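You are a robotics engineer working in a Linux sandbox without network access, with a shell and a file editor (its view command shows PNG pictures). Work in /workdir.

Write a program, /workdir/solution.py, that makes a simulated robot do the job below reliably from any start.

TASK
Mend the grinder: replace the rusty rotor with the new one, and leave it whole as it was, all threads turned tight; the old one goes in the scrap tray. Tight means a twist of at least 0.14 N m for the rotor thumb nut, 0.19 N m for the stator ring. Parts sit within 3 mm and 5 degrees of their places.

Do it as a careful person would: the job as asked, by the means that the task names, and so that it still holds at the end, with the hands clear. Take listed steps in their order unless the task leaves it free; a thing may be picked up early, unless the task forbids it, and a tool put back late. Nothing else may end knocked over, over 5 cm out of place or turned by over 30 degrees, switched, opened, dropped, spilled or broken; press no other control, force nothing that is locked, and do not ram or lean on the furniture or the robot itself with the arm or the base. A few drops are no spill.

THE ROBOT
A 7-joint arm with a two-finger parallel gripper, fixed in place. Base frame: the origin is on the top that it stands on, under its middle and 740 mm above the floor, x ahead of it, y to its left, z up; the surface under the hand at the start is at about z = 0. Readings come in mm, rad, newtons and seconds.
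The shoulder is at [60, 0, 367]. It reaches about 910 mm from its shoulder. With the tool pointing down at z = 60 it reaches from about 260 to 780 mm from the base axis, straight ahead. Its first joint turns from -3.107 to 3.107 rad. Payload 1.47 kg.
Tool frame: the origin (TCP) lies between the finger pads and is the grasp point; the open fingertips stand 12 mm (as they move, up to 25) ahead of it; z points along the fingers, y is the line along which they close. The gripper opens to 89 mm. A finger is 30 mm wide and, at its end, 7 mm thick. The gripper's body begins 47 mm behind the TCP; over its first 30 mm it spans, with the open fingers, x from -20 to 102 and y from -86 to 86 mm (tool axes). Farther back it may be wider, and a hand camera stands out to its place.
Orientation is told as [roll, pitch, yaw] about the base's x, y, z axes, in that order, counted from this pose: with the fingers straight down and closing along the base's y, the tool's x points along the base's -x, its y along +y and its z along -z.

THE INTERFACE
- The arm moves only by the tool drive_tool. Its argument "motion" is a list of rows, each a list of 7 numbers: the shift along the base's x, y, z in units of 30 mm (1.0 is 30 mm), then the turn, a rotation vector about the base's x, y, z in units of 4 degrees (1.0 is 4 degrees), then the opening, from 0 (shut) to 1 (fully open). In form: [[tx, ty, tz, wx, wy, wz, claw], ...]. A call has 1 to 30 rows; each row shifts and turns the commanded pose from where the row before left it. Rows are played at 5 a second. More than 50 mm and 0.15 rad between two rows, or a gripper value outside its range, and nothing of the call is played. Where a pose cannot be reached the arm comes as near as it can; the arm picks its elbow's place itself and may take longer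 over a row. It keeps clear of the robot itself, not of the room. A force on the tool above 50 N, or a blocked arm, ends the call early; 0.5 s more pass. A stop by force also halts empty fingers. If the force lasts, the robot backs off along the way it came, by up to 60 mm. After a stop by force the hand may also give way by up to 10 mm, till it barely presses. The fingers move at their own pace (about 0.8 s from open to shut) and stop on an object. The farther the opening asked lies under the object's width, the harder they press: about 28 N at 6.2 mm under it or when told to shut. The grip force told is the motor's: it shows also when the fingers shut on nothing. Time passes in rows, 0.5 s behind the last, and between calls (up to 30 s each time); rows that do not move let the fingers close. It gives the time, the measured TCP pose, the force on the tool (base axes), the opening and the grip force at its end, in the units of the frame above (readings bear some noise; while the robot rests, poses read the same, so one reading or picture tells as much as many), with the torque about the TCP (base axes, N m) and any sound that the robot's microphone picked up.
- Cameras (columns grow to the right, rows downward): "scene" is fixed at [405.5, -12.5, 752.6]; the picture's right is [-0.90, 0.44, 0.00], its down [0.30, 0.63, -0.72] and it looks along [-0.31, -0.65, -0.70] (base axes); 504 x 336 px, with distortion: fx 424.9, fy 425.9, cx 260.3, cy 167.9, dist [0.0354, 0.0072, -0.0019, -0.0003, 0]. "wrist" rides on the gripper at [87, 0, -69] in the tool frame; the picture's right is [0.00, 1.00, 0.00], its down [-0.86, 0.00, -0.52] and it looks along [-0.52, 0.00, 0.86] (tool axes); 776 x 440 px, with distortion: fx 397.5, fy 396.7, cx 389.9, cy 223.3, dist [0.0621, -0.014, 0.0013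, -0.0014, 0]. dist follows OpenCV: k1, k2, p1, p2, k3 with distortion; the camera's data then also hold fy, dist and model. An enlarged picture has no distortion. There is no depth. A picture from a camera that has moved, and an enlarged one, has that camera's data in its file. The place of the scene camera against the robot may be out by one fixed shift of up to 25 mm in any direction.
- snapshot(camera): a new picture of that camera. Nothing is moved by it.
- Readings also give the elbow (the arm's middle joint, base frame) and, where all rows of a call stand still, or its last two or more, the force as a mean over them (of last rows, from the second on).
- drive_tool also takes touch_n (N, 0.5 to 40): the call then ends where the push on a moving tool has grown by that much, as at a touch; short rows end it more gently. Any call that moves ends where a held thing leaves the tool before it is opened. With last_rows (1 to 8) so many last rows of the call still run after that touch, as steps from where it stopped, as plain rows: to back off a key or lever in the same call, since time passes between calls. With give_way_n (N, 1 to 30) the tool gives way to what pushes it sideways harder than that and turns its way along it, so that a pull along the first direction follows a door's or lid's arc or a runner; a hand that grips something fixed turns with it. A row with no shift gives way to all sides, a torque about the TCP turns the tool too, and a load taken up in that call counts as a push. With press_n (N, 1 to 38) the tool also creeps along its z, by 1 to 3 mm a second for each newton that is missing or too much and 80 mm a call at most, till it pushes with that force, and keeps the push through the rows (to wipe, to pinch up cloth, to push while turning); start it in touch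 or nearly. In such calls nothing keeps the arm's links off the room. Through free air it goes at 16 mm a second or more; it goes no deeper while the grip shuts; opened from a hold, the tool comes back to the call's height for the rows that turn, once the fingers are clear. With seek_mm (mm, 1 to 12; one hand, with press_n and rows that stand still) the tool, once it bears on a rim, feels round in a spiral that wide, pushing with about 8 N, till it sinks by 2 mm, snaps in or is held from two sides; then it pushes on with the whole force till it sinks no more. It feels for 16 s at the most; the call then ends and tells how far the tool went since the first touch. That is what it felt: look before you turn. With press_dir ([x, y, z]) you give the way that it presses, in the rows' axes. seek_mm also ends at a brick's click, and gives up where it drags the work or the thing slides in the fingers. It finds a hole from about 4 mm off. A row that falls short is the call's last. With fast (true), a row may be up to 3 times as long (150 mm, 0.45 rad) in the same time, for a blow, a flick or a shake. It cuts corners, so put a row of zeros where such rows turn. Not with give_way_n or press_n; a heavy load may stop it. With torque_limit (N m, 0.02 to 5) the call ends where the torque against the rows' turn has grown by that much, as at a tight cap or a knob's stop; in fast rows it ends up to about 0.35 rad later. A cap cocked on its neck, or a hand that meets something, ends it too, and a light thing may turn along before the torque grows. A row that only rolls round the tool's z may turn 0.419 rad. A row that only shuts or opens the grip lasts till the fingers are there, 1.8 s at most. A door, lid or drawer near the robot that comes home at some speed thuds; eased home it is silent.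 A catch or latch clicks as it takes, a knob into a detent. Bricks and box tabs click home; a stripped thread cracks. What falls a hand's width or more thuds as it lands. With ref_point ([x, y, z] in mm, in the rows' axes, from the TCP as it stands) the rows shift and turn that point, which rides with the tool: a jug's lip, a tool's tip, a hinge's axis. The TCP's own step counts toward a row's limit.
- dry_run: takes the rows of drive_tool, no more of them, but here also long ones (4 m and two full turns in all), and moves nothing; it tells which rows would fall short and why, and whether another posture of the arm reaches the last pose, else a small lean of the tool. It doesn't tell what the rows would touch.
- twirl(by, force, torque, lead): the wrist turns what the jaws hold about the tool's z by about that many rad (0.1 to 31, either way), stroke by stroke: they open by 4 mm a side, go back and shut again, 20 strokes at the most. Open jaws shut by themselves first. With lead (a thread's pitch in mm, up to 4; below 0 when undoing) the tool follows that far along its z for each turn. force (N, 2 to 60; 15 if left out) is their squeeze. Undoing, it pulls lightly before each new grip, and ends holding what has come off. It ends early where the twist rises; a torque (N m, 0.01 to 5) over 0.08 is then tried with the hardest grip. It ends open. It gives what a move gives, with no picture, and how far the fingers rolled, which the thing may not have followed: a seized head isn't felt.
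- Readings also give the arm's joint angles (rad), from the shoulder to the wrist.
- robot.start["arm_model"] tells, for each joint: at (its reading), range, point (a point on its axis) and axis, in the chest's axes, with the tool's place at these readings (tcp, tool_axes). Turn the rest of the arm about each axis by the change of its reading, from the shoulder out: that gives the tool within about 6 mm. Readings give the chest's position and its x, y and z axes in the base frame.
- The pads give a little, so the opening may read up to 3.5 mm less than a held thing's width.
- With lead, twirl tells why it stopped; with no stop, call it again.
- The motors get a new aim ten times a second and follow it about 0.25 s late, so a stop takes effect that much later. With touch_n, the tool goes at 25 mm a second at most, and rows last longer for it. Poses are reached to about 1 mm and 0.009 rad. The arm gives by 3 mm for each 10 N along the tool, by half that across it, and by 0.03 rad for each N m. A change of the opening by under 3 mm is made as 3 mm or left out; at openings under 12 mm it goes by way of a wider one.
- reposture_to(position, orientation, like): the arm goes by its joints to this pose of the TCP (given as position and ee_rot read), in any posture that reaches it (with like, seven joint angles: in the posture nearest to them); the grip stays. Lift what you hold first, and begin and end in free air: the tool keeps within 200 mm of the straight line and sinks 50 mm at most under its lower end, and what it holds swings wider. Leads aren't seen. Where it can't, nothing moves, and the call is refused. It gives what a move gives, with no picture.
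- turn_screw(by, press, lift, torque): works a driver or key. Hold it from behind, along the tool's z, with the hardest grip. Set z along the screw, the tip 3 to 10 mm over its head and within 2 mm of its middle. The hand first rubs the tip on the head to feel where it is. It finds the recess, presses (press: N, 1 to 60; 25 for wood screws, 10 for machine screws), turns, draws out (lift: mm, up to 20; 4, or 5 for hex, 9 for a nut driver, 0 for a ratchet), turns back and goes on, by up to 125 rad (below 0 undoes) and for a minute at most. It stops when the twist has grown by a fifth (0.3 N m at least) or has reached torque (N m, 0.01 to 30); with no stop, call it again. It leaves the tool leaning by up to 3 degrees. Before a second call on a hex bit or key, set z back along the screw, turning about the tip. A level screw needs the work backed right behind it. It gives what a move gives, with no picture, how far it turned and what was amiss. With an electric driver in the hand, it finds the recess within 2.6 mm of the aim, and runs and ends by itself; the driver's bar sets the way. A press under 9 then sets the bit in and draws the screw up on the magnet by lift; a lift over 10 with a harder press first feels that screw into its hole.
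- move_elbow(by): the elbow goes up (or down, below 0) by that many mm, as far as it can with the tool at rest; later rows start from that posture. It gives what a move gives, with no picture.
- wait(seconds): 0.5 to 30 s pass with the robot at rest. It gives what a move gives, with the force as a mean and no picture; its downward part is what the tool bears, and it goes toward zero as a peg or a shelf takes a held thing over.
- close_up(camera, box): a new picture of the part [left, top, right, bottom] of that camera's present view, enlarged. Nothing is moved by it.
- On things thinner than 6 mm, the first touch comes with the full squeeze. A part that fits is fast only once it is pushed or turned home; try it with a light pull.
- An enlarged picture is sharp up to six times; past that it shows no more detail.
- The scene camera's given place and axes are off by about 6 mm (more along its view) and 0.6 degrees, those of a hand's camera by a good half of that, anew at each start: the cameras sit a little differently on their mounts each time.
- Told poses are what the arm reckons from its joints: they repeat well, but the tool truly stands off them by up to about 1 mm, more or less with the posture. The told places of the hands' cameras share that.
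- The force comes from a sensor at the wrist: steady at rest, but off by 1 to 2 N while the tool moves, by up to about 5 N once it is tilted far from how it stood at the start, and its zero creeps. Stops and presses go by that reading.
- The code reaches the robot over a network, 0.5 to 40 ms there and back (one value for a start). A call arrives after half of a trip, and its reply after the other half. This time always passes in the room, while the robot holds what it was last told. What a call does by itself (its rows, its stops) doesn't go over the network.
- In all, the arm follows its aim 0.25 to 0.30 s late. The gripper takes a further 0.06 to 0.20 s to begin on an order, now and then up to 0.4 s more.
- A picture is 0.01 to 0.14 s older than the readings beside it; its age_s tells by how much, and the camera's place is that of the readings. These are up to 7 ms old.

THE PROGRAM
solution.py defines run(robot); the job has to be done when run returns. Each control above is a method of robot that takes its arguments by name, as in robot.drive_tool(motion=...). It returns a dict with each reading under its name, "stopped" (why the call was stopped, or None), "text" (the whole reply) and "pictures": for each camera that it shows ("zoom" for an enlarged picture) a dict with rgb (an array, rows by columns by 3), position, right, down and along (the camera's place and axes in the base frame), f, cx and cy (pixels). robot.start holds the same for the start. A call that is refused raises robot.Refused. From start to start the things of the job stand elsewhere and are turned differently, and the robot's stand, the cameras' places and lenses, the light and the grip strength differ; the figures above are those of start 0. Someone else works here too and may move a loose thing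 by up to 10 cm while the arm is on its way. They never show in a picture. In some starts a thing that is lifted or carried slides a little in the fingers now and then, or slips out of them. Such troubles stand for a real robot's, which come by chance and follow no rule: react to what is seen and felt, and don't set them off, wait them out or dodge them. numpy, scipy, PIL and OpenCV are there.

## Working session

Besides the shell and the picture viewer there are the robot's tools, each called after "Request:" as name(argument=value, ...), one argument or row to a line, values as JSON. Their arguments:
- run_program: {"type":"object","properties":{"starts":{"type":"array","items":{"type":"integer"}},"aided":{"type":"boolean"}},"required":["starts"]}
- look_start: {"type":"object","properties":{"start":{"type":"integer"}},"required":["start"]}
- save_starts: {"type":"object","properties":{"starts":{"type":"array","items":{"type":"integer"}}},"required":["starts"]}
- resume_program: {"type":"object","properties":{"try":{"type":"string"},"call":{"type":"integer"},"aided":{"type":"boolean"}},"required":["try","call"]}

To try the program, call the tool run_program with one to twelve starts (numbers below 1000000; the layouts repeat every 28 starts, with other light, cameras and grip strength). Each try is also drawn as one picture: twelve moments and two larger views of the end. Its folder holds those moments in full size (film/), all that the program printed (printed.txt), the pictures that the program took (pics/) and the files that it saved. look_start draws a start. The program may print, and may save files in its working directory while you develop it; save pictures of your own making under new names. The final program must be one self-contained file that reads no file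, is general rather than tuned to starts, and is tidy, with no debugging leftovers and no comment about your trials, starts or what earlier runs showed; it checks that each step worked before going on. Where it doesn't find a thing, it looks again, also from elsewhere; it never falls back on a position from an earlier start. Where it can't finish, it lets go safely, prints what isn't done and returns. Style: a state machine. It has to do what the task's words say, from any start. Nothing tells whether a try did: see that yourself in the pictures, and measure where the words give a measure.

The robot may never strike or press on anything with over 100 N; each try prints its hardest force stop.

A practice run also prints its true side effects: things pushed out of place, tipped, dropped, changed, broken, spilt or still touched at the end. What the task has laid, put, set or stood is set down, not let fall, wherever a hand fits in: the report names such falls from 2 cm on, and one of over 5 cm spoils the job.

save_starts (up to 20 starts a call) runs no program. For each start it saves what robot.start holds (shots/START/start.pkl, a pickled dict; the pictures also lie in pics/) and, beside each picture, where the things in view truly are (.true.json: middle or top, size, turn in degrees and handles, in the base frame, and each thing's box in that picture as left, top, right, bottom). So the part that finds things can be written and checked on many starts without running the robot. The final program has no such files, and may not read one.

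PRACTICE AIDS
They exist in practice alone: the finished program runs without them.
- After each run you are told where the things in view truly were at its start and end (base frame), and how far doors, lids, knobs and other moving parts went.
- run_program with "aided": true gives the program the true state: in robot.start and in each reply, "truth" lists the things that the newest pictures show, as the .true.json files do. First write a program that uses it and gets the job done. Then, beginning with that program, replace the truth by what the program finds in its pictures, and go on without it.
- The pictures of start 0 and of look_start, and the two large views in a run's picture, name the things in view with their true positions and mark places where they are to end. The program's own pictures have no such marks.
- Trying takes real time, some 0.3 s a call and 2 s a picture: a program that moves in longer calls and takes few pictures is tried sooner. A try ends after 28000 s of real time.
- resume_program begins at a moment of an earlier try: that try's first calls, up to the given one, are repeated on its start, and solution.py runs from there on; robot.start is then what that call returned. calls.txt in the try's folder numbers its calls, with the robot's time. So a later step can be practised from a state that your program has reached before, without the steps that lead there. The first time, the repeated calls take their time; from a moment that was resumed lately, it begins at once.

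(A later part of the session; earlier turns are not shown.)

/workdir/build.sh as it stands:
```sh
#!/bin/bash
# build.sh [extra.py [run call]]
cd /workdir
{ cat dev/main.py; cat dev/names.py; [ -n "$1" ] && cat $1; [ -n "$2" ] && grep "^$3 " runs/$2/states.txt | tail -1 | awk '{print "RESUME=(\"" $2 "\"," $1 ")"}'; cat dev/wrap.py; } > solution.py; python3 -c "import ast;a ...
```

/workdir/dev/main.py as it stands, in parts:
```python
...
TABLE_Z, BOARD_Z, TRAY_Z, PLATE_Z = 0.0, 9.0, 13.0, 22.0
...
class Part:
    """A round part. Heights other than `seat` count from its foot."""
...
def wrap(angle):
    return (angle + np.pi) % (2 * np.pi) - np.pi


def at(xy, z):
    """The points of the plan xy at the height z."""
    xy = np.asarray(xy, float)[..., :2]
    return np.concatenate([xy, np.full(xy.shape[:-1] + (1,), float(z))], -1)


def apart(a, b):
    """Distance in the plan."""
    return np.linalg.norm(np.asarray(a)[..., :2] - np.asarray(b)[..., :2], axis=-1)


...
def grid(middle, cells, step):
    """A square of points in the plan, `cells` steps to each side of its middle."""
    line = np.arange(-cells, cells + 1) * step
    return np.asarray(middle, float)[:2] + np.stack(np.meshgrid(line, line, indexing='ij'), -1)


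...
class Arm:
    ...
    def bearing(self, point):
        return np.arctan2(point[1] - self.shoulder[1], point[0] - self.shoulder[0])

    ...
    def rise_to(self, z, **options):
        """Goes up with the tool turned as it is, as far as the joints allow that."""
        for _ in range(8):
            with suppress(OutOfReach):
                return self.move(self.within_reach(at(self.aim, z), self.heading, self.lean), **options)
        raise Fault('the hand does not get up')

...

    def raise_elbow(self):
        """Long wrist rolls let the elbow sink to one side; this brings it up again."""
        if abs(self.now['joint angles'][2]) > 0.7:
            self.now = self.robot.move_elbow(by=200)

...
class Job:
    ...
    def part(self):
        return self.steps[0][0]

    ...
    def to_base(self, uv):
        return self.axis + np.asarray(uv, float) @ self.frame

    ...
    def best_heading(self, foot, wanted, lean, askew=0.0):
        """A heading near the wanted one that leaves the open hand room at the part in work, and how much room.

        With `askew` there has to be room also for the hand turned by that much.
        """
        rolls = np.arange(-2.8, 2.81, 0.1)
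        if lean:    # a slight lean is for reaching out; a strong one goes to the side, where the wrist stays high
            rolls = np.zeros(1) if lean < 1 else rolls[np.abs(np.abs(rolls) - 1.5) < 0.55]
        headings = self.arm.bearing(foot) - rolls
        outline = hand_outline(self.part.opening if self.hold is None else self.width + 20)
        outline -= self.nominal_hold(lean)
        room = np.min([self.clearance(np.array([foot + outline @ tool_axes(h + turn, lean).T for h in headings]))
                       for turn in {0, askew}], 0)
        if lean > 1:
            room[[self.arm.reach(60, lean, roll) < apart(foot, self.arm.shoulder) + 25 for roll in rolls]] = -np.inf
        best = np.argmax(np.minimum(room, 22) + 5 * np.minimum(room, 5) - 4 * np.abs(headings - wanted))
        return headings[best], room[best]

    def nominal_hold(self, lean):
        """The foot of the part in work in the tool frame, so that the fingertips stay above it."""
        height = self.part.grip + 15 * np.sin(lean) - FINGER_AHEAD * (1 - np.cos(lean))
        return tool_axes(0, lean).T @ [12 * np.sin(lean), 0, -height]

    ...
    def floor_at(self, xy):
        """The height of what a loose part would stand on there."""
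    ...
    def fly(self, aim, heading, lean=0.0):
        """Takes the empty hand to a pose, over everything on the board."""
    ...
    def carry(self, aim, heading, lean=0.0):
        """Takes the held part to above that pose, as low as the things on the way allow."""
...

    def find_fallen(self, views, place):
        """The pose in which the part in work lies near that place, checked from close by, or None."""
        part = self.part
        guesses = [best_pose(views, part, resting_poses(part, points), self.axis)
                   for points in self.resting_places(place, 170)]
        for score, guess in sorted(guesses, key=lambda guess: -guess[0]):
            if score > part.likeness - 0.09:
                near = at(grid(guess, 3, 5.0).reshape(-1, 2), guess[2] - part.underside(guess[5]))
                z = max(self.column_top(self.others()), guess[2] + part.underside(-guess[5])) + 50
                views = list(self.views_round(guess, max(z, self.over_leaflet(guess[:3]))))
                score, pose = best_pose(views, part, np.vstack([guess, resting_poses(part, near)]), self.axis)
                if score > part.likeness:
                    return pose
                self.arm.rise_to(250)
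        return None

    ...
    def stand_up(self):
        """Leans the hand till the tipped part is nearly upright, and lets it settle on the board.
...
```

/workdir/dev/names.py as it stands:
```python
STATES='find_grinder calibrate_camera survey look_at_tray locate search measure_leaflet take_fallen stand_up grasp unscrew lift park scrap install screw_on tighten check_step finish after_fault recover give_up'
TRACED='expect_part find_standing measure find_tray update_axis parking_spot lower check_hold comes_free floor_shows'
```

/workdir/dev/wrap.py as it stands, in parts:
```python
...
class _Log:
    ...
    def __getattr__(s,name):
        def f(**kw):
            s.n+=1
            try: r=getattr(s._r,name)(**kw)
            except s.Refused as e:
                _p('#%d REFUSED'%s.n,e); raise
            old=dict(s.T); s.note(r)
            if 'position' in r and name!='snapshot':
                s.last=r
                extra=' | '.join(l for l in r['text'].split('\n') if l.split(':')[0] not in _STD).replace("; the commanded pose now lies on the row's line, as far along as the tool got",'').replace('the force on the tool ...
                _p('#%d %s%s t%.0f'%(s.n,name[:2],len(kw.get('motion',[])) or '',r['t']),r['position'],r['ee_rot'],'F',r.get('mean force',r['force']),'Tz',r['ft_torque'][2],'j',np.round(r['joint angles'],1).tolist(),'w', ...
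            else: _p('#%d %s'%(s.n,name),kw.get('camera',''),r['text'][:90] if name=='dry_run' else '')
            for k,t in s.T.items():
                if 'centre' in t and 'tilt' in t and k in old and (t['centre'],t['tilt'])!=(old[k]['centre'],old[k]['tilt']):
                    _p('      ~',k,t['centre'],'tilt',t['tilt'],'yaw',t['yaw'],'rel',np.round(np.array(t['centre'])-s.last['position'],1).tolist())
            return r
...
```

View /tmp/c.png

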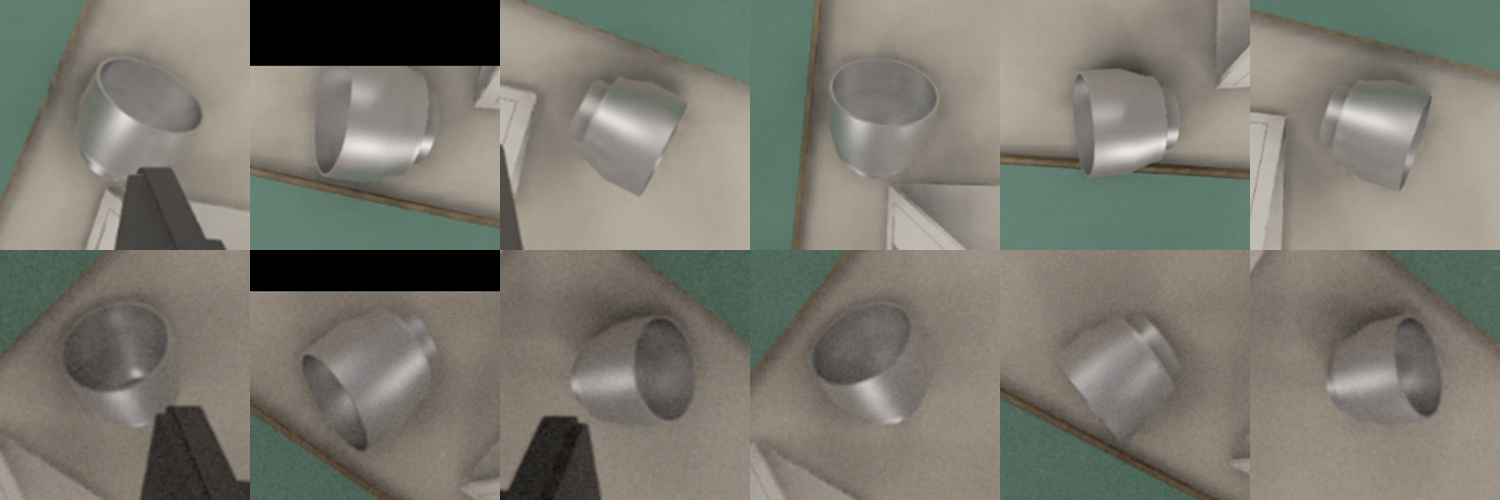

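```bash
cd /workdir && python3 - <<'E'
s=open('dev/main.py').read()
def rep(a,b,n=1):
    global s
    assert s.count(a)==n,(a,s.count(a))
    s=s.replace(a,b)
rep('''    def find_fallen(self, views, place):''','''    def least_likeness(self, pose):
        """Steel hardly stands out from the bare table, so there a fainter sight of the part is worth one try."""
        faint = self.floor_at(pose) == TABLE_Z and all(apart(pose, spot) > 15 for spot in self.missed)
        return self.part.likeness - 0.07 * faint

    def find_fallen(self, views, place):''')
rep("            if score > part.likeness - 0.09:","            if score and score > self.least_likeness(guess) - 0.09:")
rep("                if score > part.likeness:","                if score and score > self.least_likeness(pose):")
rep('''    def raise_elbow(self):
        """Long wrist rolls let the elbow sink to one side; this brings it up again."""
        if abs(self.now['joint angles'][2]) > 0.7:
''','''    def raise_elbow(self, slack=0.7):
        """Long wrist rolls and strong leans let the elbow sink to one side; this brings it up again."""
        if abs(self.now['joint angles'][2]) > slack:
''')
rep('''        if lean:
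            self.carry(aim, heading, lean)
''','''        while arm.lean < lean:
            arm.raise_elbow(slack=0.25)
            self.carry(aim, heading, min(arm.lean + 0.35, lean))
''')
open('dev/main.py','w').write(s)
w=open('dev/wrap.py').read()
w=w.replace("'w',r['grip_width'],round(r['grip_force']),extra)","'w',r['grip_width'],round(r['grip_force']),'E',round(r['elbow'][2]),extra)")
open('dev/wrap.py','w').write(w)
E
cat > dev/x_lean.py <<'E'

# practice experiment: the stand-up move with an empty hand, at several spots
def PRE(job):
    arm=job.arm
    def go():
        job.steps=[(job.new_rotor,'board')]; part=job.part; home=part.foot
        job.parts+=(Part('dummy',seat=0,grip=28,width=39,profile=part.profile,circles=part.circles,tilts=(90,),foot=home),)
        job.held=lambda:True; mz=arm.move_z; arm.move_z=lambda z,**k:mz(max(z,45),**k) or True
        for k in range(4):
            job.fly(at(job.to_base((0,-30)),240),arm.bearing(job.axis)); job.hold=job.nominal_hold(0); job.width=39.5; job.tipped=(1.57,0); part.radius=29 if k%2 else 20
            n=job.robot.n
            try: job.stand_up()
            except (Fault,job.robot.Refused) as f: print('fault',job.robot.n,str(f)[:60]); job.hold=None
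            job.spots+=[job.spots[-1]+d for d in grid((0,0),1,40.).reshape(-1,2)@np.eye(2,3)]*3
            arm.rise_to(250)
        job.fly(at(job.axis,300),arm.bearing(job.axis))
    job.begin_step=go
E
./build.sh dev/x_lean.py
```

```text
(no output)
```

Request:
run_program(
  starts=[4,22,24],
  aided=true,
)

```text
start 4: the program ran to its end; ended at 148 s after 93 calls; force stops 0; side effects: none; picture: runs/056_start4/film.png
truly, at the start (base frame, mm): new rotor middle [593.0, -464.0, 21.0], turned -130.0 degrees; grinder hopper middle [325.0, -480.0, 134.0], turned 0.0 degrees; hopper lid middle [325.0, -480.0, 165.0], turned 0.0 degrees; stator ring middle [325.0, -480.0, 89.0], turned 0.0 degrees; scrap top [55.0, -455.0, 13.0], turned 0.0 degrees; colloid grinder middle [318.0, -423.0, 56.0], turned 0.0 degrees; scrap tray middle [55.0, -455.0, 22.0], turned 0.0 degrees; grinder kit board middle [325.0, -435.0, 5.0], turned 0.0 degrees; grinder leaflet middle [345.0, -124.0, 133.0], turned 10.0 degrees
truly, at the end (base frame, mm): new rotor middle [593.0, -464.0, 21.0], turned -130.0 degrees; grinder hopper middle [325.0, -480.0, 134.0], turned 0.0 degrees; hopper lid middle [325.0, -480.0, 165.0], turned 0.0 degrees; stator ring middle [325.0, -480.0, 89.0], turned 0.0 degrees; scrap top [55.0, -455.0, 13.0], turned 0.0 degrees; colloid grinder middle [318.0, -423.0, 56.0], turned 0.0 degrees; grinder kit board middle [325.0, -435.0, 5.0], turned 0.0 degrees; scrap tray middle [55.0, -455.0, 22.0], turned 0.0 degrees; grinder leaflet middle [345.0, -124.0, 133.0], turned 10.0 degrees
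t 148

start 22: the program ran to its end; ended at 144 s after 94 calls; force stops 0; side effects: none; picture: runs/056_start22/film.png
truly, at the start (base frame, mm): new rotor middle [745.0, 186.0, 21.0], turned 106.0 degrees; grinder hopper middle [569.0, 32.0, 134.0], turned 45.0 degrees; hopper lid middle [569.0, 32.0, 165.0], turned 45.0 degrees; stator ring middle [569.0, 32.0, 89.0], turned 45.0 degrees; scrap top [361.0, -141.0, 13.0], turned 45.0 degrees; grinder leaflet middle [333.0, 295.0, 133.0], turned 52.0 degrees; colloid grinder middle [524.0, 67.0, 56.0], turned 45.0 degrees
truly, at the end (base frame, mm): new rotor middle [745.0, 186.0, 21.0], turned 106.0 degrees; grinder hopper middle [569.0, 32.0, 134.0], turned 45.0 degrees; hopper lid middle [568.0, 31.0, 165.0], turned 46.0 degrees; stator ring middle [569.0, 32.0, 89.0], turned 45.0 degrees; scrap top [361.0, -141.0, 13.0], turned 45.0 degrees; colloid grinder middle [524.0, 67.0, 56.0], turned 45.0 degrees; grinder kit board middle [537.0, 64.0, 5.0], turned 45.0 degrees; scrap tray middle [361.0, -141.0, 22.0], turned 45.0 degrees; grinder leaflet middle [333.0, 295.0, 133.0], turned 52.0 degrees
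t 144

start 24: the program ran to its end; ended at 149 s after 95 calls; force stops 0; side effects: none; picture: runs/056_start24/film.png
truly, at the start (base frame, mm): new rotor middle [305.0, -393.0, 21.0], turned -142.0 degrees; grinder hopper middle [286.0, -534.0, 134.0], turned 45.0 degrees; hopper lid middle [286.0, -534.0, 165.0], turned 45.0 degrees; stator ring middle [286.0, -534.0, 89.0], turned 45.0 degrees; scrap top [78.0, -707.0, 13.0], turned 45.0 degrees; grinder leaflet middle [68.0, -313.0, 133.0], turned 46.0 degrees; colloid grinder middle [241.0, -499.0, 56.0], turned 45.0 degrees; scrap tray middle [78.0, -707.0, 22.0], turned 45.0 degrees; grinder kit board middle [254.0, -502.0, 5.0], turned 45.0 degrees
truly, at the end (base frame, mm): new rotor middle [305.0, -393.0, 21.0], turned -142.0 degrees; grinder hopper middle [286.0, -534.0, 134.0], turned 45.0 degrees; hopper lid middle [286.0, -534.0, 165.0], turned 45.0 degrees; stator ring middle [286.0, -534.0, 89.0], turned 45.0 degrees; scrap top [78.0, -707.0, 13.0], turned 45.0 degrees; colloid grinder middle [241.0, -499.0, 56.0], turned 45.0 degrees; grinder kit board middle [254.0, -502.0, 5.0], turned 45.0 degrees; grinder leaflet middle [68.0, -313.0, 133.0], turned 46.0 degrees; scrap tray middle [78.0, -707.0, 22.0], turned 45.0 degrees
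t 149
```

```bash
cd /workdir && ls && ls dev && wc -l dev/main.py dev/main_v7.py solution.py && cat build.sh && cat brief.sh && cat ev.sh
```

```text
brief.sh
build.sh
dev
ev.sh
last.sh
mk.sh
mont.py
pics
runs
shots
solution.py
start0
sum.sh
arm1.py
lay.py
lib0.py
log.py
main.py
main_v1.py
main_v2.py
main_v3.py
main_v4.py
main_v5.py
main_v6.py
main_v7.py
mount1.npy
mount10.npy
mount12.npy
mount2.npy
mount236.npy
mount3.npy
mount4.npy
mount6.npy
names.py
runs.py
set.pkl
t1.py
t2.py
t3.py
t4.py
t5.py
t6.py
t7.py
t8.py
t9.py
t_aim.py
t_all.py
t_band.py
t_bias.py
t_board.py
t_case.py
t_floor.py
t_heads.py
t_hold.py
t_leaf.py
t_leaf2.py
t_room.py
t_room2.py
t_set.py
t_share.py
t_slides.py
t_slip.py
t_tip.py
t_turns.py
tip0.py
vis0.py
vis1.py
wrap.py
x_236.py
x_236b.py
x_adopt.py
x_behind.py
x_drops.py
x_head.py
x_inject.py
x_lay.py
x_leaf.py
x_lean.py
x_nut.py
x_tight.py
  1410 dev/main.py
  1352 dev/main_v7.py
  1513 solution.py
  4275 total
#!/bin/bash
# build.sh [extra.py [run call]]
cd /workdir
{ cat dev/main.py; cat dev/names.py; [ -n "$1" ] && cat $1; [ -n "$2" ] && grep "^$3 " runs/$2/states.txt | tail -1 | awk '{print "RESUME=(\"" $2 "\"," $1 ")"}'; cat dev/wrap.py; } > solution.py; python3 -c "import ast;ast.parse(open('solution.py').read())"
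#!/bin/bash
# brief.sh run from to
awk -v a=$2 -v b=$3 '/^#[0-9]+ /{n=substr($1,2)+0; c=$0} /^ +~/{l=$0; sub(/ yaw.*/,"",l); sub(/^ +/,"",l)} n>=a&&n<=b{ if(/^DROP/||/^== take_f/||/parking_spot/) print n, substr($0,1,105); if(/^== after_f/&&!/drop$/){split(c,q,"]"); print n, substr($0,16,85), "@", substr(q[1],index(q[1],"[")) "]", l} }' runs/$1/log.txt
#!/bin/bash
# ev.sh run from to
awk -v a=$2 -v b=$3 '/^#[0-9]+ /{n=substr($1,2)+0} n>=a&&n<=b' runs/$1/log.txt | sed -E 's/ j \[[^]]*\]//; s/\] \[[-0-9.]+, [-0-9.]+, ([-0-9.]+)\] F/] \1 F/' | cut -c1-${4:-170}
```

```bash
cd /workdir && sed -n 1,520p dev/main.py
```

```text
"""Replace the rusty rotor of the colloid grinder and put the grinder together again.

Lengths are in mm and angles in rad, in the robot's base frame unless told otherwise.
The grinder's frame has its origin on the spindle, v towards the motor and u towards the switch.
"""
from contextlib import suppress
from dataclasses import dataclass
from functools import partial
from itertools import combinations, product

import cv2
import numpy as np
from scipy.ndimage import gaussian_filter
from scipy.optimize import least_squares
from scipy.spatial.transform import Rotation

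FULL_OPENING = 88.8
CAMERA = (87.0, 0.0, -69.0)     # the wrist camera's place in the tool frame
FINGER_AHEAD = 25.0         # the fingertips stand this far ahead of the TCP at most
STROKE = 2.0                # the wrist rolls this far to either side
TRIES = 20                  # faults that one step may have
WRIST = (247.0, 76.0)       # the wrist lies this far behind the TCP and beside the tool's axis
ARM_LENGTH = 637.0          # from the shoulder to the wrist, with the elbow still a little bent
NEAREST = 260.0             # least distance of the hand from the shoulder's axis

TABLE_Z, BOARD_Z, TRAY_Z, PLATE_Z = 0.0, 9.0, 13.0, 22.0
MOTOR_TOP, SWITCH_TOP, SPINDLE_TOP, FLANGE_TOP = 104.0, 85.0, 103.0, 58.0
TRAY_TOP, ROBOT_FOOT_TOP = 35.0, 90.0
BACK_OF_BOARD = 185.0       # v behind which the leaflet stands
LEAFLET_WIDTH = 420.0
LEAFLET_STEPS = (60.0, 130.0, 200.0, 270.0)     # it leans back, so its room is kept free in steps of these heights

# colours as (least hue, greatest hue, least saturation)
GREEN, BLUE, RED = (120, 180, 0.2), (188, 230, 0.35), (-20, 9, 0.55)
PALE_RED, BRASS, RUST = (-20, 12, 0.3), (28, 65, 0.3), (5, 32, 0.35)


class Fault(Exception):
    """A step did not work; the job can go on once the robot has looked again."""


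class OutOfReach(Fault):
    """The arm fell short of a pose."""


class Stuck(Exception):
    """The job cannot be finished."""


@dataclass(eq=False)
class Part:
    """A round part. Heights other than `seat` count from its foot."""
    name: str
    seat: float             # z of the foot in the whole grinder
    grip: float             # height of the TCP when it is held
    width: float            # what the fingers read when it is held
    profile: list           # (radius, height) of its outer rims, from the foot up
    circles: list           # (radius, height) of the edges that show from above
    tilts: tuple            # degrees by which its axis is off the upright when it has fallen over
    waist: float = 14.0     # height at which it is gripped when it has fallen over
    likeness: float = 0.56  # how well its edges must agree with the pictures then
    colour: tuple = None    # of its top face; None for bare steel or white
    pitch: float = 0.0
    thread: float = 0.0     # length of thread in engagement
    twist: float = 0.0      # least twist that counts as tight, N m
    flanks: list = None     # the edges that show while it is held, if they are others
    foot: np.ndarray = None     # where it was seen last
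    turned: float = 0.0         # how far the hand has turned it in all

    def __post_init__(self):
        self.radius, self.height = np.max(self.profile, 0)
        self.opening = self.width + 20
        self.viewed_from = max(self.grip, self.height) + 75

    def underside(self, upright):
        """How far it reaches below its middle when the cosine of its tilt is `upright`."""
        return max(r * np.sqrt(1 - upright ** 2) + (self.height / 2 - h) * upright for r, h in self.profile)


@dataclass
class Grip:
    """A way to take a fallen part."""
    cost: float
    aim: np.ndarray
    heading: float
    askew: float            # the turn from the part's top to the camera's side of the hand
    width: float
    opening: float


@dataclass
class Leaflet:
    """Its foot in the grinder's frame. Till that is measured, all the room behind the board counts as taken."""
    middle: tuple = (0.0, BACK_OF_BOARD + 25)
    turn: float = 0.0
    half_width: float = 330.0

    def offsets(self, uv):
        """How far places are along its foot and behind it."""
        return (uv - self.middle) @ unit(self.turn + np.array([0, np.pi / 2])).T

    def covers(self, uv):
        along, behind = self.offsets(uv)
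        return abs(along) < self.half_width and behind > -10


def grinder_parts():
    """The parts from the top down, and the new rotor."""
    rotor = dict(seat=69, grip=28, width=39.5, tilts=(90, 107, 180),
                 profile=[(5.3, 0), (19.3, 0), (20, 11), (16, 24), (5.3, 24)],
                 circles=[(15.92, 24.4), (5.27, 24.4)])
    return (Part('hopper lid', seat=152, grip=36, width=18, tilts=(140, 180), waist=8, likeness=0.7,
                 profile=[(26, 0), (26, 7), (29.7, 7), (29.7, 9), (9, 9), (9, 26)],
                 circles=[(29.7, 9)]),
            Part('hopper', seat=109, grip=49, width=58, tilts=(74, 90, 180), waist=40,
                 profile=[(14.5, 0), (17, 0), (17, 10.4), (24, 10.4), (29, 31), (29, 50), (27.2, 50)],
                 circles=[(27.15, 50.4), (28.75, 50.4)]),
            Part('stator ring', seat=59, grip=40, width=57, tilts=(90, 180), waist=30, likeness=0.48,
                 profile=[(23, 0), (28, 0), (28, 21.4), (29, 21.4), (29, 41.5), (25, 48.3), (25, 60), (18, 60)],
                 circles=[(17.87, 59), (24.9, 59)],
                 flanks=[(24.75, 60), (24.9, 48.3), (29, 41.5), (29, 21.4), (28, 15)],
                 pitch=1.5, thread=5, twist=0.19),
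            Part('thumb nut', seat=93, grip=28, width=23.5, tilts=(90,), likeness=0.54, colour=BRASS,
                 profile=[(4.2, 0), (11.7, 0), (11.7, 14), (4.2, 14)],
                 circles=[(10.88, 14.4), (4.25, 14.4)],
                 pitch=1.25, thread=8, twist=0.14),
            Part('rusty rotor', colour=RUST, **rotor),
            Part('new rotor', **rotor))


# ---------------------------------------------------------------- geometry

def unit(angle):
    return np.stack([np.cos(angle), np.sin(angle)], -1)


def wrap(angle):
    return (angle + np.pi) % (2 * np.pi) - np.pi


def at(xy, z):
    """The points of the plan xy at the height z."""
    xy = np.asarray(xy, float)[..., :2]
    return np.concatenate([xy, np.full(xy.shape[:-1] + (1,), float(z))], -1)


def apart(a, b):
    """Distance in the plan."""
    return np.linalg.norm(np.asarray(a)[..., :2] - np.asarray(b)[..., :2], axis=-1)


def off_line(points, start, end):
    """Distance in the plan from the straight way between start and end."""
    points, start, end = (np.asarray(p)[..., :2] for p in (points, start, end))
    way = end - start
    share = np.clip(np.sum((points - start) * way, -1) / (np.sum(way * way, -1) + 1e-6), 0, 1)
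    return apart(points, start + share[..., None] * way)


def grid(middle, cells, step):
    """A square of points in the plan, `cells` steps to each side of its middle."""
    line = np.arange(-cells, cells + 1) * step
    return np.asarray(middle, float)[:2] + np.stack(np.meshgrid(line, line, indexing='ij'), -1)


def attitude(heading, lean):
    """The tool's turn from straight down: camera towards `heading`, fingers leaning that way."""
    return Rotation.from_euler('xyz', [0, lean, heading + np.pi])


def tool_axes(heading, lean):
    """The tool's x, y and z as columns."""
    return attitude(heading, lean).as_matrix() * [-1, 1, -1]


# ---------------------------------------------------------------- pictures

def edge_field(rgb):
    """Per pixel a complex number: its size (0 to 1) tells of an edge, its angle is twice that of the edge's normal."""
    down, right = np.gradient(cv2.GaussianBlur(np.sqrt(rgb + 8), (0, 0), 1.2), axis=(0, 1))
    return ((down + 1j * right) ** 2).sum(-1) / ((down ** 2 + right ** 2).sum(-1) + 0.05)


class View:
    """A picture and its camera. `mount` corrects the camera's told place and turn, in its own axes."""

    def __init__(self, picture, mount=np.zeros(6)):
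        self.picture = picture
        self.rgb = np.asarray(picture['rgb'], np.float32)
        self.remount(mount)

    def remount(self, mount):
        axes = np.array([self.picture[key] for key in ('right', 'down', 'along')], float).T
        self.eye = np.array(self.picture['position'], float) + axes @ mount[:3]
        self.axes = axes @ Rotation.from_rotvec(mount[3:]).as_matrix()

    def rays(self, points):
        return (points - self.eye) @ self.axes

    def pixels(self, points):
        """The columns and rows at which points show, and which of them lie in the picture."""
        camera, rays = self.picture, self.rays(points)
        x, y = np.moveaxis(np.clip(rays[..., :2] / np.maximum(rays[..., 2:], 1e-3), -1.5, 1.5), -1, 0)
        k1, k2, p1, p2, k3 = camera.get('dist', [0] * 5)
        r2 = x * x + y * y
        gain = 1 + r2 * (k1 + r2 * (k2 + r2 * k3))
        column = camera['cx'] + camera['f'] * (x * gain + 2 * p1 * x * y + p2 * (r2 + 2 * x * x))
        row = camera['cy'] + camera.get('fy', camera['f']) * (y * gain + p1 * (r2 + 2 * y * y) + 2 * p2 * x * y)
        rows, columns = self.rgb.shape[:2]
        return column, row, (column > 1) & (column < columns - 2) & (row > 1) & (row < rows - 2)

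    def colours(self, points):
        """The colours at a 2-D array of points, and which of them lie in the picture."""
        column, row, seen = self.pixels(points)
        rgb = cv2.remap(self.rgb, column.astype(np.float32), row.astype(np.float32), cv2.INTER_CUBIC,
                        borderMode=cv2.BORDER_REPLICATE)
        return np.maximum(rgb, 0), seen

    def shows(self, colour, points):
        """Which of the points have that colour."""
        rgb, seen = self.colours(points)
        hue, saturation, value = np.moveaxis(cv2.cvtColor(rgb, cv2.COLOR_RGB2HSV), -1, 0)
        return seen & ((hue - colour[0]) % 360 < colour[1] - colour[0]) & (saturation > colour[2]) & (value > 15)

    def meet(self, rays, z):
        """Where rays, in the camera's axes, meet the height z."""
        ways = rays @ self.axes.T
        return self.eye + ways * (z - self.eye[2]) / ways[:, 2:]

    def circle_scores(self, near, cells, step, radius, z):
        """For each middle on a grid, how much of a level circle round it runs along edges (0 to 1)."""
        rim = int(radius / step) + 5
        rgb, seen = self.colours(at(grid(near, cells + rim, step), z))
        edges = edge_field(rgb) * seen
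        x, y = np.moveaxis(grid((0, 0), rim, step), -1, 0)
        band = np.exp(-0.5 * ((np.hypot(x, y) - radius) / step) ** 2)
        band, twice = band / band.sum(), 2 * np.arctan2(y, x)
        scores = cv2.filter2D(edges.real, -1, band * np.cos(twice)) + cv2.filter2D(edges.imag, -1, band * np.sin(twice))
        return scores[rim:-rim, rim:-rim]

    def candidates(self, circles, near, reach, least):
        """Feet at the height of `near` and within `reach` of it over which such circles show, best first."""
        step = float(np.clip((self.eye[2] - near[2] - circles[0][1]) / 280, 0.5, 1.2))
        cells = int(reach / step)
        scores = np.mean([self.circle_scores(near, cells, step, r, near[2] + h) for r, h in circles], 0)
        peaks = (scores >= cv2.dilate(scores, np.ones((15, 15)))) & (scores > least)
        return at(grid(near, cells, step)[peaks], near[2])[np.argsort(-scores[peaks])][:6]

    def edge(self, middle, radius, span):
        """Rays to the strongest edge within `span` of a level circle, at 72 places round it."""
        ways = unit(np.arange(72) * np.pi / 36)
        radii = radius + np.arange(-span - 0.5, span + 0.51, 0.1)
        rgb, seen = self.colours(at(middle[:2] + ways[:, None] * radii[:, None], middle[2]))
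        slope = np.linalg.norm(np.gradient(cv2.GaussianBlur(rgb, (9, 1), 2.0), axis=1), axis=-1)[:, 4:-4]
        best = slope.argmax(1)
        clear = (best > 0) & (best < slope.shape[1] - 1) & seen.all(1) & (slope.max(1) > 0.8)
        return self.rays(at(middle[:2] + ways * radii[best + 4, None], middle[2])[clear])

    def fit(self, circles, foot, level=True):
        """The foot that fits the circles' edges best, and for each circle the share of it that agrees.

        With `level` the foot keeps its height; without, the circles' size in the picture tells it.
        """
        def misses(guess):
            z = foot[2] if level else guess[2]
            return [apart(self.meet(rays, z + h), guess) - r for rays, (r, h) in zip(edges, circles)]

        foot = np.array(foot, float)
        for span in (1.0, 0.7):
            edges = [self.edge(foot + [0, 0, h], r, span) for r, h in circles]
            if sum(map(len, edges)) < 12:
                return foot, np.zeros(len(circles))
            foot = least_squares(lambda guess: np.concatenate(misses(guess)), foot, loss='cauchy', f_scale=0.2).x
        return foot, np.array([np.sum(np.abs(miss) < 0.4) / 72 for miss in misses(foot)])

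    def resembles(self, part, foot):
        """Whether the top face of a part at that foot has the part's colours."""
        ways = unit(np.arange(36) * np.pi / 18)[:, None]
        radius, height = part.circles[0]
        face = at(foot[:2] + ways * radius * np.array([[0.6], [0.8]]), foot[2] + height)
        if part.colour:
            return self.shows(part.colour, face).mean() > 0.5
        if part.height > height + 10:
            knob = at(foot[:2] + ways * [[2], [5]], foot[2] + part.height)
            return np.median(self.colours(knob)[0]) < 0.55 * np.median(self.colours(face)[0])
        return part.height > 30 or max(self.shows(c, face).mean() for c in (RUST, BRASS)) < 0.3

    def measure(self, circles, near):
        """The foot of a part that may have slid from `near`, also up or down, or None."""
        fits = [self.fit(circles, foot, level=False) for rise in (0, -3, 3, -6, -10)
                for foot in self.candidates(circles, near + [0, 0, rise], 16, 0.15)[:1]]
        foot, shares = max(fits, key=lambda fit: fit[1].mean(), default=(None, np.zeros(1)))
        return foot if shares.mean() > 0.3 else None

    def find(self, part, *places):
        """The foot of the part, or None. A place is a foot and how far beside it the part may stand."""
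        fits = [self.fit(part.circles, foot) for near, reach in places
                for foot in self.candidates(part.circles, near, reach, 0.4)]
        for foot, shares in sorted(fits, key=lambda fit: -fit[1].mean()):
            if shares.min() > 0.25 and shares.mean() > 0.42 and self.resembles(part, foot):
                return foot
        return None


def largest_patch(mask):
    count, labels, stats, _ = cv2.connectedComponentsWithStats(mask.astype(np.uint8))
    return labels == 1 + stats[1:, cv2.CC_STAT_AREA].argmax() if count > 1 else mask


def without_specks(mask, size):
    return cv2.morphologyEx(mask.astype(np.uint8), cv2.MORPH_OPEN, np.ones((size, size)))


def filled(mask):
    """The convex hull of a mask."""
    hull = np.zeros(mask.shape, np.uint8)
    if mask.any():
        cv2.fillConvexPoly(hull, cv2.convexHull(cv2.findNonZero(mask.astype(np.uint8))), 1)
    return hull > 0


def spot_grinder(view):
    """Roughly the middle of the blue machine on the green board, or None."""
    plan = grid((0, 0), 250, 4.0)
    green = without_specks(view.shows(GREEN, at(plan, BOARD_Z)), 3)
    board = filled(largest_patch(cv2.dilate(green, np.ones((9, 9)))))
    blue = largest_patch(view.shows(BLUE, at(plan, MOTOR_TOP / 2)) & board)
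    return plan[blue].mean(0) if blue.sum() > 300 else None


def edge_pieces(part, poses, eye):
    """Short pieces of the part's rims and outline in each pose: both their ends, and which the eye can see.

    A pose is a row of the part's middle and of the way from its foot to its top. The eye sees a rim or a face
    as far round the axis as the cosine of that angle stays above a limit.
    """
    def unhidden(radius, height):
        share = np.clip((slices - height) / (along - height), 1e-6, 0.99)
        near, far = (1 - share) * radius, share * distance
        limits = ((np.interp(slices, h, r) - 0.5) ** 2 - near ** 2 - far ** 2) / (2 * near * far)
        return np.where(share > 1e-6, limits, -2).max(1, keepdims=True)

    r, h = (np.array(part.profile, float) - [0, part.height / 2]).T
    slices = np.arange(h[0] + 0.4, h[-1], 3.6)
    axes, sight = poses[:, 3:], eye - poses[:, :3]
    along = np.sum(sight * axes, -1, keepdims=True)
    distance = np.linalg.norm(sight - along * axes, axis=-1, keepdims=True)
    across = (sight - along * axes) / distance
    faces = (r[:-1] + np.diff(r) * (along - h[:-1]) / (np.diff(h) + 1e-6)) / distance
    bends = np.diff(np.arctan2(np.diff(h), np.diff(r)), prepend=-1, append=4)
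    angles = np.arange(16) * np.pi / 8
    ends, visible = [], []
    for k in np.flatnonzero(bends > 0.45):
        rim = at(1.02 * r[k] * unit(angles[:, None] + [-0.2, 0.2]), h[k])
        ends.append(np.broadcast_to(rim, (len(poses), *rim.shape)))
        limit = faces[:, max(k - 1, 0):k + 1].min(1, keepdims=True)
        visible.append(np.cos(angles) > np.maximum(limit, unhidden(r[k], h[k])))
    for k in np.flatnonzero(np.diff(h) > 4):
        ways = unit(np.arccos(np.clip(faces[:, k, None, None], -1, 1)) * [[1], [-1]])
        stops = np.linspace((r[k], h[k]), (r[k + 1], h[k + 1]), int((h[k + 1] - h[k]) / 6) + 2)
        for piece in np.stack([stops[:-1], stops[1:]], 1):
            ends.append(at(ways * piece[:, :1], 0) + piece[:, 1:] * [0, 0, 1])
            visible.append((np.abs(faces[:, [k, k]]) < 1) & (faces[:, [k]] > unhidden(*piece.mean(0))))
    frames = np.stack([across, np.cross(axes, across), axes], 1)
    return poses[:, None, None, :3] + np.concatenate(ends, 1) @ frames[:, None], np.concatenate(visible, 1)


def edge_agreement(views, fields, part, poses):
    """For each pose, how much of the part's edges runs along edges in the views (0 to 1)."""
    agreeing = shown = whole = 0
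    for view, field in zip(views, fields):
        ends, visible = edge_pieces(part, poses, view.eye)
        column, row, seen = view.pixels(ends)
        seen = seen.all(-1)
        way = np.diff(row + 1j * column)[..., 0] * visible
        edges = field[tuple(np.rint(line.mean(-1) * seen).astype(int) for line in (row, column))]
        agreeing -= np.sum(seen * np.abs(way) * (edges * np.exp(-2j * np.angle(way))).real, 1)
        shown += np.sum(seen * np.abs(way), 1)
        whole += np.sum(np.abs(way), 1)
    return agreeing / np.maximum(shown, 0.6 * whole)


def resting_poses(part, points):
    """The poses in which the part may have come to rest on these points."""
    axes = [(*np.sin(tilt) * unit(yaw), np.cos(tilt)) for tilt in np.radians((0, 25) + part.tilts)
            for yaw in np.linspace(0, 2 * np.pi, int(17.9 * np.sin(tilt)) + 1, endpoint=False)]
    return np.vstack([np.c_[points + [0, 0, part.underside(axis[2])], np.tile(axis, (len(points), 1))]
                      for axis in axes])


def best_pose(views, part, poses, spindle):
    """How well (0 to 1) the best pose at or near one of these agrees with the views, and that pose.

    Poses in line with the spindle are left out, since the grinder's own rims agree with them.
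    """
    fields = [edge_field(view.rgb) for view in views]
    for view, field in zip(views, fields):
        column, row, seen = view.pixels(poses[:, :3])
        busy = gaussian_filter(np.abs(field), part.radius)[(row * seen).astype(int), (column * seen).astype(int)]
        poses = poses[~seen | (busy > 0.12)]
    if not len(poses):
        return 0.0, None
    steps = np.diag([1, 1, 1, 0.05, 0.05, 0.05])
    steps, tries = np.vstack([np.zeros(6), steps, -steps]), poses[:, None]
    for blur, keep, step in ((3, 200, 2.0), (2, 60, 1.5), (1, 20, 0.9), (0.7, 5, 0.4)):
        blurred = [gaussian_filter(field, blur) for field in fields]
        for _ in range(3):
            batches = np.array_split(tries.reshape(-1, 6), tries.size // 12000 + 1)
            scores = np.hstack([edge_agreement(views, blurred, part, some) for some in batches]).reshape(len(tries), -1)
            scores *= (apart(tries, spindle) > 9) | (np.abs(tries[..., 5]) < 0.97)
            best = np.argsort(-scores.max(1))[:keep]
            poses = tries[best, scores[best].argmax(1)]
            tries = poses[:, None] + step * steps
            tries[..., 3:] /= np.linalg.norm(tries[..., 3:], axis=-1, keepdims=True)
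    return scores.max(), poses[0]


def calibrate(views, lid, feet):
    """The wrist camera's mount and the lid's foot that agree best with these views of the lid."""
    def misses(guess):
        parts = [guess[:3] / 3.5, guess[3:6] / 0.007]
        for view, rays in zip(views, edges):
            view.remount(guess[:6])
            parts.append(apart(view.meet(rays, lid.seat + height), guess[6:]) - radius)
        return np.concatenate(parts)

    radius, height = lid.circles[0]
    guess = np.r_[np.zeros(6), np.mean(feet, 0)[:2]]
    for span in (3.0, 1.5, 1.0):
        edges = [view.edge(foot + [0, 0, height], radius, span) for view, foot in zip(views, feet)]
        guess = least_squares(misses, guess, x_scale=[1] * 3 + [0.005] * 3 + [1] * 2, loss='soft_l1').x
        error = np.median(np.abs(misses(guess)[6:]))
        feet = [at(guess[6:], lid.seat)] * len(views)
    return guess[:6], feet[0], error


# ---------------------------------------------------------------- the arm

class Arm:
    """Drives the tool and keeps track of its commanded pose: aim, heading and lean."""

    def __init__(self, robot):
        self.robot, self.now = robot, robot.start
        self.shoulder = np.add(self.now['chest position'], self.now['arm_model']['point'][1])
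        self.opening = min(self.now['grip_width'], FULL_OPENING)
        self.heading = self.bearing(self.position) - self.now['joint angles'][6]
        self.adopt_measured_pose()

    @property
    def position(self):
        return np.array(self.now['position'], float)

    @property
    def roll(self):
        """How far the wrist is rolled from the pose in which the camera is on the side away from the shoulder."""
        return self.bearing(self.aim) - self.heading

    @property
    def axes(self):
        return Rotation.from_euler('xyz', self.now['ee_rot']).as_matrix() * [-1, 1, -1]

    @property
    def twisted(self):
        """Whether the upper arm or the forearm has turned over, or is about to."""
        return abs(self.now['joint angles'][2]) > 1.5 or abs(self.now['joint angles'][4]) > 1.3 or self.lean > 1

    def adopt_measured_pose(self):
        self.aim, self.turn = self.position, Rotation.from_euler('xyz', self.now['ee_rot'])
        self.heading += wrap(self.now['ee_rot'][2] - np.pi - self.heading)
        self.lean = self.now['ee_rot'][1] if self.now['ee_rot'][1] > 0.03 else 0.0

    def bearing(self, point):
        return np.arctan2(point[1] - self.shoulder[1], point[0] - self.shoulder[0])

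    def reach(self, z, lean=0.0, roll=0.0):
        """How far from the shoulder's axis the TCP gets at that height, with a margin."""
        distances, drop = np.arange(NEAREST, 920), self.shoulder[2] - z
        along = drop * np.cos(lean) + distances * np.sin(lean) * np.cos(roll)
        across = np.sqrt(np.maximum(distances ** 2 + drop ** 2 - along ** 2, 0))
        return distances[np.hypot(along - WRIST[0], across - WRIST[1]) < ARM_LENGTH].max(initial=NEAREST)

    def lean_for(self, point):
        """The least lean with which the TCP reaches the point."""
        distance = apart(point, self.shoulder)
        return next((lean for lean in np.arange(0, 0.7, 0.05) if self.reach(point[2], lean) >= distance), 0.7)

    def within_reach(self, point, heading=0.0, lean=0.0):
        """The nearest point on the same bearing and at the same height that the TCP gets to."""
        bearing = self.bearing(point)
        distance = np.clip(apart(point, self.shoulder), NEAREST, self.reach(point[2], lean, bearing - heading))
        return at(self.shoulder[:2] + distance * unit(bearing), point[2])

    def play(self, poses, **limits):
        """Goes through (aim, heading, lean) poses. Tells whether one of the given limits stopped it."""
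        for first in range(0, len(poses), 30):
            rows, origin, last_aim, last_turn = [], self.aim, self.aim, self.turn
            for aim, heading, lean in poses[first:first + 30]:
                turn = attitude(heading, lean)
                rotation = (turn * last_turn.inv()).as_rotvec() / np.radians(4)
                rows.append([*(aim - last_aim) / 30, *rotation, self.opening / FULL_OPENING])
                last_aim, last_turn = aim, turn
            self.now = self.robot.drive_tool(motion=np.array(rows).tolist(), **limits)
            self.aim, self.turn, self.heading, self.lean = aim, turn, heading, lean
            stopped, text = self.now['stopped'], self.now['text']
            if "row's line" in text:
                way = (aim - origin) / max(np.linalg.norm(aim - origin), 1e-6)
                self.aim = origin + way * ((self.position - origin) @ way)
            elif stopped or 'out of reach' in text or 'press_n' in limits:
                self.adopt_measured_pose()
            if limits and stopped and ('asked' in stopped or 'sank' in stopped):
                return True
            if stopped:
                raise Fault(stopped)
            if 'out of reach' in text:
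                raise OutOfReach('a pose is out of reach')
        return False

    def move(self, aim, heading=None, step=40.0, rate=0.13, rest=0, **limits):
        """Goes straight to `aim` in rows of `step` mm and `rate` rad at most, then stands for `rest` rows."""
        shift, turn = aim - self.aim, 0.0 if heading is None else heading - self.heading
```

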